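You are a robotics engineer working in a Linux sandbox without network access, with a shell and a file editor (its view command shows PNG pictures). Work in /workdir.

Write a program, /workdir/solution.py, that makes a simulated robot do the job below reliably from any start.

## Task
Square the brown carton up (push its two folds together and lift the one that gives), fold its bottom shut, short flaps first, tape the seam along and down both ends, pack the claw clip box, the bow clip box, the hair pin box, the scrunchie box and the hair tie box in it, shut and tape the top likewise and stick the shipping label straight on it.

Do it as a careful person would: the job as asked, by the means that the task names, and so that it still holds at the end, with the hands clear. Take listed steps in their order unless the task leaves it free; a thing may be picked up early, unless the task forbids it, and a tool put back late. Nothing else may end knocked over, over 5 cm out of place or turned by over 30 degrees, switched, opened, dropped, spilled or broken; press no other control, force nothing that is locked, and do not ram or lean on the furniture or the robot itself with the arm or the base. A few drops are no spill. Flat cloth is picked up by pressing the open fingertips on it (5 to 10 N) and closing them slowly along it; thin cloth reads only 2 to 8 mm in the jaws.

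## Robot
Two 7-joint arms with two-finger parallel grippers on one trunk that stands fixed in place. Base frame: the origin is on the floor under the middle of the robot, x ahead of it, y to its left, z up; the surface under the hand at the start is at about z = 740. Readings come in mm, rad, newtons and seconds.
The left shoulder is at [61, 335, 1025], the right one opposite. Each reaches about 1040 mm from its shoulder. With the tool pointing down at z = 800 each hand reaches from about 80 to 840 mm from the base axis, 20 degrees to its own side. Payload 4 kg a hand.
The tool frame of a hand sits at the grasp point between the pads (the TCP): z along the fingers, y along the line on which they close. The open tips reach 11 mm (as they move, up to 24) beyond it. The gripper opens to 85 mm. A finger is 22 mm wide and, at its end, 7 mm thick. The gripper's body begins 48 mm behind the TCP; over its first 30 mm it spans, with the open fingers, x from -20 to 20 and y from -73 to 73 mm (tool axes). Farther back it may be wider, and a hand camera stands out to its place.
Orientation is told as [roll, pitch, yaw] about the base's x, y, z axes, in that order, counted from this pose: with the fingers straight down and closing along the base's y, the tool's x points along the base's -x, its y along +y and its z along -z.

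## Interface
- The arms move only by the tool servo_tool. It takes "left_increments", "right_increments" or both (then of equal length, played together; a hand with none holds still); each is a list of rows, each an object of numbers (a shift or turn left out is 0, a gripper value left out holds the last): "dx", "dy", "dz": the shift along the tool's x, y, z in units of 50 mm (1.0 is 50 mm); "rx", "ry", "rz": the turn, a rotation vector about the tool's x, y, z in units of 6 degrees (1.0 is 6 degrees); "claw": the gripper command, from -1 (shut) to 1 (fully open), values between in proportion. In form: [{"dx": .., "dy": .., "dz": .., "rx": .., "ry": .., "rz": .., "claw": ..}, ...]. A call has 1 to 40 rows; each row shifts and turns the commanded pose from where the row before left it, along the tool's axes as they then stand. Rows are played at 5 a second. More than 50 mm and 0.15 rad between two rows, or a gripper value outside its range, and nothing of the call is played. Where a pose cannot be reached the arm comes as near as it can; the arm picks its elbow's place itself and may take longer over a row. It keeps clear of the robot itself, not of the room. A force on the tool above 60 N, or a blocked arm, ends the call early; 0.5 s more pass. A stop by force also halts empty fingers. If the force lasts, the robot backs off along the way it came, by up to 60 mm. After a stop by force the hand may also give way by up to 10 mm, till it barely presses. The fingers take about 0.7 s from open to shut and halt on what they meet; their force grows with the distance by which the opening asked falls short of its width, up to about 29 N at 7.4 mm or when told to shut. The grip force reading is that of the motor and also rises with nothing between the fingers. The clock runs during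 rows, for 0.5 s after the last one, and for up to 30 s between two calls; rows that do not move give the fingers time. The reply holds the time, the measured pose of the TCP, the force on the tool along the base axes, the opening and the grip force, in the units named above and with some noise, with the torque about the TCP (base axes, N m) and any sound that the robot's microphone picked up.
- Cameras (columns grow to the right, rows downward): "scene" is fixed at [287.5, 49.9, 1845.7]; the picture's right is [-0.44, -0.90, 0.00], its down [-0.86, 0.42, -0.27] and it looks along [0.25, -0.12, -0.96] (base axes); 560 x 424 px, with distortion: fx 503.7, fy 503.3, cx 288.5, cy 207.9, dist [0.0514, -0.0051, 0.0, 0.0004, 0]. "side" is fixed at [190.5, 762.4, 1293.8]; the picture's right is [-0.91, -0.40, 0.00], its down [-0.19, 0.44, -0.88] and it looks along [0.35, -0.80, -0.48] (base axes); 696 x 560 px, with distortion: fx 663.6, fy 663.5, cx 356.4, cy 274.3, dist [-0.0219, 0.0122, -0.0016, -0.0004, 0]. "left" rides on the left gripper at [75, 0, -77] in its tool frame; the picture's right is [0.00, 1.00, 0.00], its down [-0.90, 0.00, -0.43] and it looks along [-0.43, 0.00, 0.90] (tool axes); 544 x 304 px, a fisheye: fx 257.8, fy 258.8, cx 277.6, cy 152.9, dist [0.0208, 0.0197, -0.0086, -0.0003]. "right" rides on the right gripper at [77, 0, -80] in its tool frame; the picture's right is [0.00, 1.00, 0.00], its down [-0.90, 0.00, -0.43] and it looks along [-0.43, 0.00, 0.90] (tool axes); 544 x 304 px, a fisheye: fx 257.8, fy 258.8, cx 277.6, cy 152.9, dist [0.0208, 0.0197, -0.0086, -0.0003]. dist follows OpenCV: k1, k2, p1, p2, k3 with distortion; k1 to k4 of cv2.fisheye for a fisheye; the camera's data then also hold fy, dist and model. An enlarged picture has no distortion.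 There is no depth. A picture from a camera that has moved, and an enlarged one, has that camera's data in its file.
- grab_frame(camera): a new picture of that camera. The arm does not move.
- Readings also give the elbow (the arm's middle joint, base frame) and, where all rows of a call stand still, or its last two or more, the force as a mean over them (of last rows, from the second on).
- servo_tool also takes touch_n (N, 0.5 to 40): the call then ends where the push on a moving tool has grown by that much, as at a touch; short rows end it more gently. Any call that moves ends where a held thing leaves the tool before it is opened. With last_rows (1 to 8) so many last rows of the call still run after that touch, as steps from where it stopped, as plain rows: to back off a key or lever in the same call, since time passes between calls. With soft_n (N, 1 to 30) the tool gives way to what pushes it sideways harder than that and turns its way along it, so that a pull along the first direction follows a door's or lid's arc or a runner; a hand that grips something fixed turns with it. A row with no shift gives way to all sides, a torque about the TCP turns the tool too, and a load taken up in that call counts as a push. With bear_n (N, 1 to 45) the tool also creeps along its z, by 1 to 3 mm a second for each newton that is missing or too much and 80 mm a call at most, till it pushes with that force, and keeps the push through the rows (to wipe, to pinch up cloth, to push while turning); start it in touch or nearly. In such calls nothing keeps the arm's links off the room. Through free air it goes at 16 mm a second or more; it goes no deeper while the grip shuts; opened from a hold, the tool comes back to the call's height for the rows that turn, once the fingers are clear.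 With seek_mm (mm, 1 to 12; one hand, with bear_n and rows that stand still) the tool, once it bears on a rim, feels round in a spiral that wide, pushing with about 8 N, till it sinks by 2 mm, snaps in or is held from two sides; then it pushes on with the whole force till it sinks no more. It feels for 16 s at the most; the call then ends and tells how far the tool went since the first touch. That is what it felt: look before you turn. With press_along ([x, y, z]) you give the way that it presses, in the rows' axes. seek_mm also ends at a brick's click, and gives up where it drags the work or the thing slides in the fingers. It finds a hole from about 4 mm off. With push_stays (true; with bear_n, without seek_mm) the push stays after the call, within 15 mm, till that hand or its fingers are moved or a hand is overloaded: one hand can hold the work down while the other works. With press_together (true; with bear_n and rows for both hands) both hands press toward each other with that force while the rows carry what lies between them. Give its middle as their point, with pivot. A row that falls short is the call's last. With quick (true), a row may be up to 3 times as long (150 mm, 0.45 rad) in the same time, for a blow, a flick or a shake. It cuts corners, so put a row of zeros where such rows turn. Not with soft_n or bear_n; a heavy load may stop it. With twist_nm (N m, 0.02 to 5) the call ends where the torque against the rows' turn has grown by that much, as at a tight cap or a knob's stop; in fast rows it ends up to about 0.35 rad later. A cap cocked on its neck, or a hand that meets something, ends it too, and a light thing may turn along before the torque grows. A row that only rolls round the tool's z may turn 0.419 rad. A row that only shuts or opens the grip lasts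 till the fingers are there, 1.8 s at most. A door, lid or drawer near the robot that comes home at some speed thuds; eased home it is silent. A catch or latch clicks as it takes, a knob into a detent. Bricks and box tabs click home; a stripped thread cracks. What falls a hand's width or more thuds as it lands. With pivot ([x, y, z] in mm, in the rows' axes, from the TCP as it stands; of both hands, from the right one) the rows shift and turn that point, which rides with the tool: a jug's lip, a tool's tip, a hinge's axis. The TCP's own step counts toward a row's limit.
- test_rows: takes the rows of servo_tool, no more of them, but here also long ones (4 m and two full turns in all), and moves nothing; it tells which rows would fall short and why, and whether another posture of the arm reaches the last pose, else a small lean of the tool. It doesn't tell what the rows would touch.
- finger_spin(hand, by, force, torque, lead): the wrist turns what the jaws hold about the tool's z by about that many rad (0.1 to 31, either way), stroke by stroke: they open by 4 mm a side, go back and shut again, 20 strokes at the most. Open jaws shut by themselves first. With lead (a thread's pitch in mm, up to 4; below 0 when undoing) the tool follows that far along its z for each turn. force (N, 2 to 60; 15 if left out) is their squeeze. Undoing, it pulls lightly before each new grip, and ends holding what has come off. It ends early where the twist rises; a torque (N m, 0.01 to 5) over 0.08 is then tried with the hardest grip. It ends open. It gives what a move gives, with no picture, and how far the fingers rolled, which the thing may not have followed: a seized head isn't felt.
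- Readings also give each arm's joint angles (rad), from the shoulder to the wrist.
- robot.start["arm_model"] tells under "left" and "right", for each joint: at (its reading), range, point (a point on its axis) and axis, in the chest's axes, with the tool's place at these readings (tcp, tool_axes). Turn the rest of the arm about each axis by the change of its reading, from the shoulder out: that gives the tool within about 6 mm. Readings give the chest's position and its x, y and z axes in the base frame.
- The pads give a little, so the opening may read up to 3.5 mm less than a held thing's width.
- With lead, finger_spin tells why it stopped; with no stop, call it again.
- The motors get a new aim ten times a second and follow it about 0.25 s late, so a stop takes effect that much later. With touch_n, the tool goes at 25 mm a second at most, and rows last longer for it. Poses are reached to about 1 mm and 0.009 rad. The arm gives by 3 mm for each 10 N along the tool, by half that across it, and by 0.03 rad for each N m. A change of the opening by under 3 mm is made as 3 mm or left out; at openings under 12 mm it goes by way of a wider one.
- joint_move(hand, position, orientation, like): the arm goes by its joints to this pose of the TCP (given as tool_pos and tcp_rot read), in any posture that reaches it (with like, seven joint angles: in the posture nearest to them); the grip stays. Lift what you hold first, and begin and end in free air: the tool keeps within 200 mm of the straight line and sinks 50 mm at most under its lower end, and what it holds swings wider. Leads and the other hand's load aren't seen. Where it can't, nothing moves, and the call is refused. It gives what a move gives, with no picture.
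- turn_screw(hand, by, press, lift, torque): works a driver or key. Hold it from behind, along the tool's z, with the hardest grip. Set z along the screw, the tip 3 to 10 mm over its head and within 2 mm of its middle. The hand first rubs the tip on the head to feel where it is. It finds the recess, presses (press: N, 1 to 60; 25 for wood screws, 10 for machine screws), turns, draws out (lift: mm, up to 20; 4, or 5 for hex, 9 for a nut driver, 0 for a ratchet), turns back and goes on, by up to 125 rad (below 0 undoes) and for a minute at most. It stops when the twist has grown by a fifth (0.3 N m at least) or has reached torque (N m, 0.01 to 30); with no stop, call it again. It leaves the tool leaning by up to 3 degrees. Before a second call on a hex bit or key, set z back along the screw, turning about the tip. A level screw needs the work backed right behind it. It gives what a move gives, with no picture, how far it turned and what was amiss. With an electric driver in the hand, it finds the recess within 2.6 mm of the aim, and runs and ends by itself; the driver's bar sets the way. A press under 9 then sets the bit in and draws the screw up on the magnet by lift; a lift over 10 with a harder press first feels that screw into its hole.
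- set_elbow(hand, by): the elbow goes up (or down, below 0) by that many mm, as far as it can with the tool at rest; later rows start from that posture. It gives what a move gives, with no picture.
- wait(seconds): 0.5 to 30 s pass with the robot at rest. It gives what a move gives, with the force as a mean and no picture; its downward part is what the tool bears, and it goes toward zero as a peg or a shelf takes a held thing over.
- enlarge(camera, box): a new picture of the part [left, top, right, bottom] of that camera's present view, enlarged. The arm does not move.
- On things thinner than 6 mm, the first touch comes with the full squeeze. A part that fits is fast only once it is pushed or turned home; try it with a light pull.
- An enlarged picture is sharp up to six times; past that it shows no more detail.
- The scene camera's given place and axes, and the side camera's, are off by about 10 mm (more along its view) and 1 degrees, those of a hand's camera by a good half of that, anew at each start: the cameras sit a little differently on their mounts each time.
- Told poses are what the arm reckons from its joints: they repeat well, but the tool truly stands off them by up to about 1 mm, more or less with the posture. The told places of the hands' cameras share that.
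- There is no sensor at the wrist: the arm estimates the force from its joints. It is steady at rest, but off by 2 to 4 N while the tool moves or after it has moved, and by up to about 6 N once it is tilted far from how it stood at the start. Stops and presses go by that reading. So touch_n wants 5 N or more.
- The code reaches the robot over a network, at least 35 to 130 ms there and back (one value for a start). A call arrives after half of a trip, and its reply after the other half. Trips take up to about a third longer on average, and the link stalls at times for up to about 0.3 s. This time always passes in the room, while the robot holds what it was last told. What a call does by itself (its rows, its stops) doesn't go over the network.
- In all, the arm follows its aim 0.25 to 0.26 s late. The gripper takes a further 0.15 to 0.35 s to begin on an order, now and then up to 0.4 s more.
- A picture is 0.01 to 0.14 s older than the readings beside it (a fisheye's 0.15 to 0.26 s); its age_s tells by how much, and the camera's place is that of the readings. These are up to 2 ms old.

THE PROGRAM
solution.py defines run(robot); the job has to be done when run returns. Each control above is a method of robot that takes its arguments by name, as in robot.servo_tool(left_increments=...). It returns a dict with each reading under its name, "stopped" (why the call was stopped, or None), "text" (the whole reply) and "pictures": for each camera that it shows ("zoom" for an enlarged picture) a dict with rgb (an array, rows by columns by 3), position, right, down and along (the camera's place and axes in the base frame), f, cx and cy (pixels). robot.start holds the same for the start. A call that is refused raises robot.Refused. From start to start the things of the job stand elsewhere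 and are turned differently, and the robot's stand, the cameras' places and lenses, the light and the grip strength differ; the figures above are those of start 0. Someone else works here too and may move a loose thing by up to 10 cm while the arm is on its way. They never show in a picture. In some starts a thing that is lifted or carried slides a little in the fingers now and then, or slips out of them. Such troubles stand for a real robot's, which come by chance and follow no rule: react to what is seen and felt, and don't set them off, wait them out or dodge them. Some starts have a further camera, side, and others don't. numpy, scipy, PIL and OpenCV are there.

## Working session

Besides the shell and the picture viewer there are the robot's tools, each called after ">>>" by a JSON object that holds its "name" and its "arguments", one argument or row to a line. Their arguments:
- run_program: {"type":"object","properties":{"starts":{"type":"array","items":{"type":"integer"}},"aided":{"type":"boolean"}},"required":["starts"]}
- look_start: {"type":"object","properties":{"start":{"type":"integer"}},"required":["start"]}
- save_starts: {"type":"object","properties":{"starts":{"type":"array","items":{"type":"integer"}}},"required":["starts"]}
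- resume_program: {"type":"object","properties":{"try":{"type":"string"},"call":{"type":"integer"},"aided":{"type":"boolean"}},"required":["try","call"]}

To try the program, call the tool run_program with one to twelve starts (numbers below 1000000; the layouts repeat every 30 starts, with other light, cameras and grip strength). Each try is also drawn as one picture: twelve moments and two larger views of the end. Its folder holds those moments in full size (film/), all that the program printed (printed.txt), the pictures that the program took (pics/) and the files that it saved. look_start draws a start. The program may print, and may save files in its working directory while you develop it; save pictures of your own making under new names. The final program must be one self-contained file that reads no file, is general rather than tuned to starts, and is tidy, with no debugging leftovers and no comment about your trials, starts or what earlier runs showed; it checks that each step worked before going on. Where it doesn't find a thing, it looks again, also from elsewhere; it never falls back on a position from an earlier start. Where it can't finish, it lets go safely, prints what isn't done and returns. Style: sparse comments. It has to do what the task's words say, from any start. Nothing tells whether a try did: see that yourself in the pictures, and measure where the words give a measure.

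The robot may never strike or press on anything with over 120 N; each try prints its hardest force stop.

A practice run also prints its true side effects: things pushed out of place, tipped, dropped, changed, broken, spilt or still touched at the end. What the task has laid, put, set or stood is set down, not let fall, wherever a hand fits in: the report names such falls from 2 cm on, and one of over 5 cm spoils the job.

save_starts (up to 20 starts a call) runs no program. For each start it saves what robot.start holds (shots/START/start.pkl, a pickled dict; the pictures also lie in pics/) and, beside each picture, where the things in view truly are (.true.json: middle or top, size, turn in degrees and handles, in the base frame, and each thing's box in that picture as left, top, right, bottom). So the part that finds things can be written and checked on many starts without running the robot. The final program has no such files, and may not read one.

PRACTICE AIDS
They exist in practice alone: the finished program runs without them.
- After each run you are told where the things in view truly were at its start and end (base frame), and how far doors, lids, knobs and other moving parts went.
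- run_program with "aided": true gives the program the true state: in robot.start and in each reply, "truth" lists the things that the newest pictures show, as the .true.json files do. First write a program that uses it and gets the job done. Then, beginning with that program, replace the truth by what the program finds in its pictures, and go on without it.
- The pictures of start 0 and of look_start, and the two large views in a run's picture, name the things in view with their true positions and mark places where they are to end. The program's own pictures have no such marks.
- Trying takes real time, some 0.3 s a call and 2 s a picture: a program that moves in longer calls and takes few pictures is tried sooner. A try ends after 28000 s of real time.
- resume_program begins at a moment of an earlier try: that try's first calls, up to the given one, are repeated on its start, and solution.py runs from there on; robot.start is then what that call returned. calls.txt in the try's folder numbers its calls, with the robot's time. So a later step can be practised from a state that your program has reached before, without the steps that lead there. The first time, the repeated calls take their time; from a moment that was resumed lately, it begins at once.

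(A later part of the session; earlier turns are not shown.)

View /workdir/tmp/m.png

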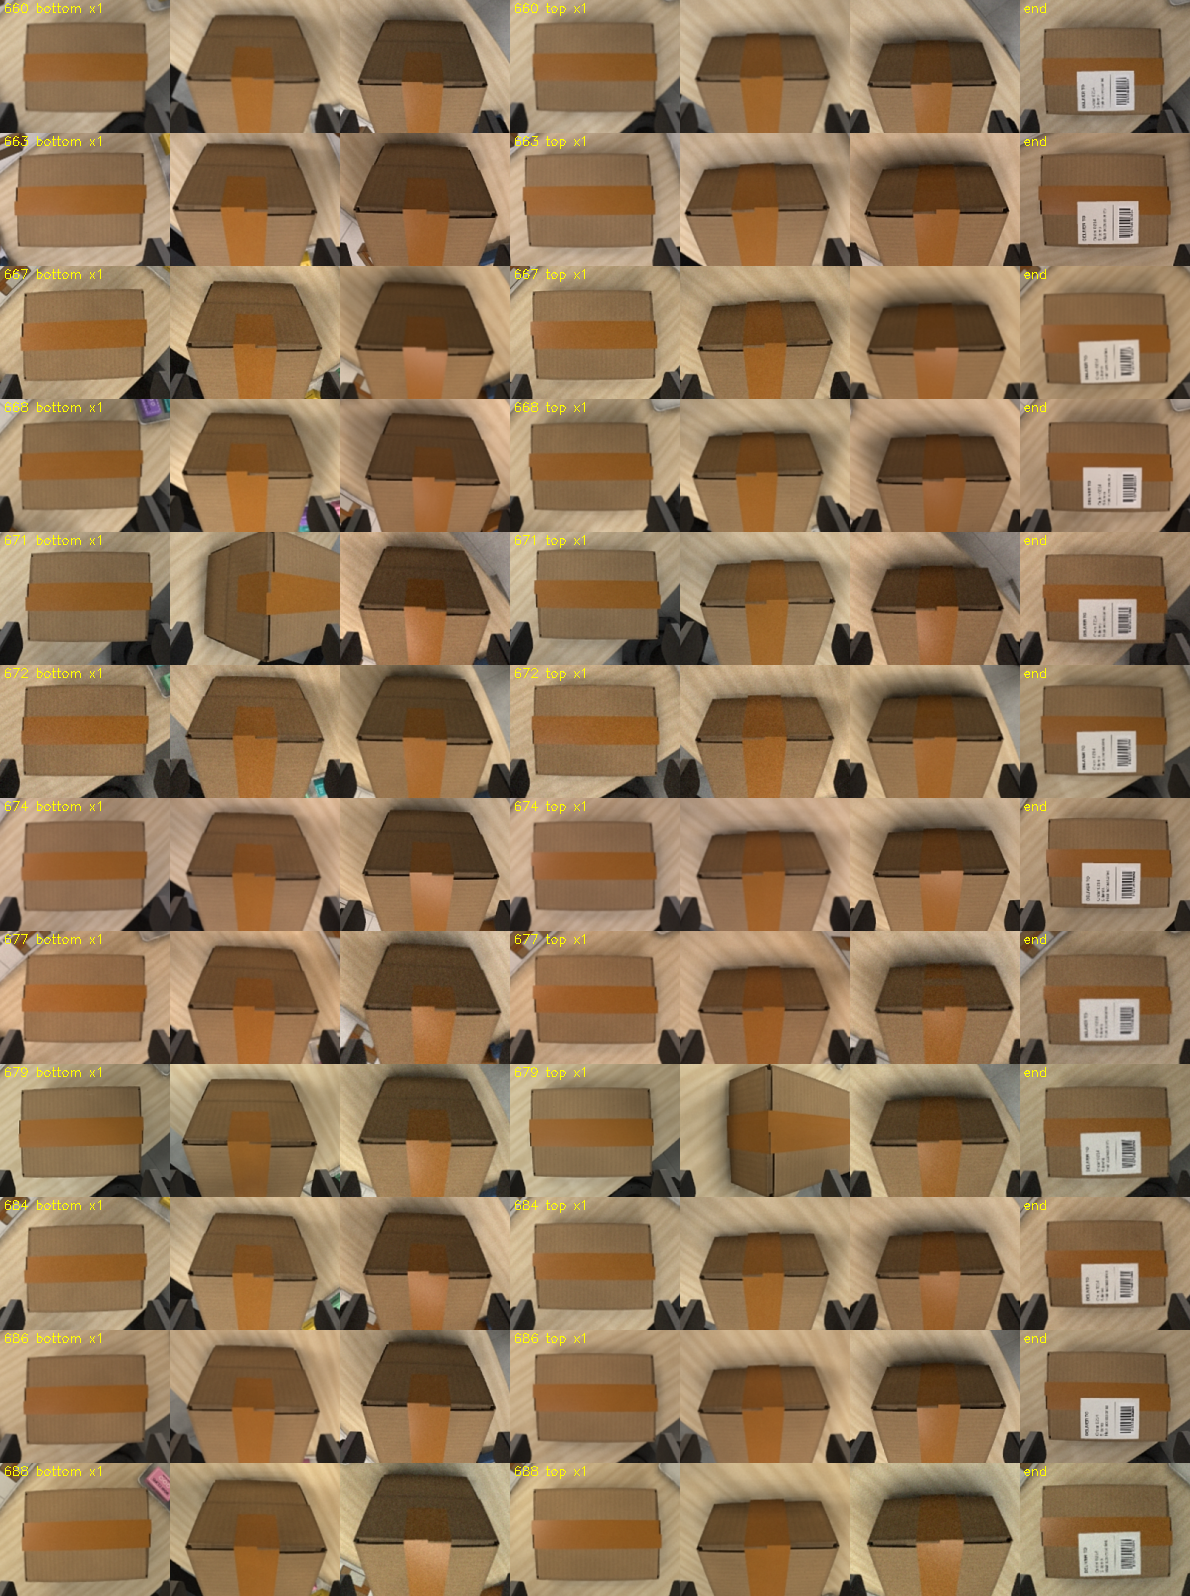

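```bash
cd /workdir && ls -d runs/121* && grep -nE "#" solution.py | head -40; grep -nE "print\(" solution.py | head -20; for d in runs/121*; do echo "== $d"; cat $d/printed.txt | tail -8; done
```

```text
runs/121_start660
runs/121_start663
runs/121_start667
runs/121_start668
runs/121_start671
runs/121_start672
runs/121_start674
runs/121_start677
runs/121_start679
runs/121_start684
runs/121_start686
runs/121_start688
30:# Vectors and poses
134:# Moving the arms
327:            # A stop takes the push out of both arms.
526:# The things' sizes, and the hands' ways for each piece of work
533:# Two stacks in the middle, clear of the short flaps' swing: how far aside, at what height, and whether held by its length.
710:# Places of the roller: along the seam, above the top, and the gun's tilt.
768:# Pictures
770:# Hue and its tolerance, least and most strength of colour, all told from the grey that goes with the table's wood.
945:# The things' shapes, and finding them
1026:# How the gun can come to lie: its turn about the handle, the rise of its nose, and the handle's height.
1162:    # The first look round
1221:    # The carton
1259:    # The gun
1288:    # The boxes and the label
1400:    # Squaring up
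1491:        # A fingertip that stays caught on top of the fold must not bear down on the rising wall.
1546:    # Turning
1619:    # Flaps
1682:    # Taping
1826:    # Packing
1889:            # Opening under pressure draws aside what a finger has come down on.
1917:    # Labelling
1976:            # Its glue may have kept it on the finger.
1369:                print(f'{step.__name__}: {trouble}')
1994:            print('The label sits askew.')
2019:            print('Not done:', ', '.join(step[0] for step in steps))
== runs/121_start660
== runs/121_start663
== runs/121_start667
pack: the hair pin box is not between the fingers
== runs/121_start668
== runs/121_start671
== runs/121_start672
== runs/121_start674
== runs/121_start677
== runs/121_start679
== runs/121_start684
pack: the scrunchie box is not where it was
== runs/121_start686
== runs/121_start688
pack: the scrunchie box is not where it was
pack: the scrunchie box is not between the fingers
```

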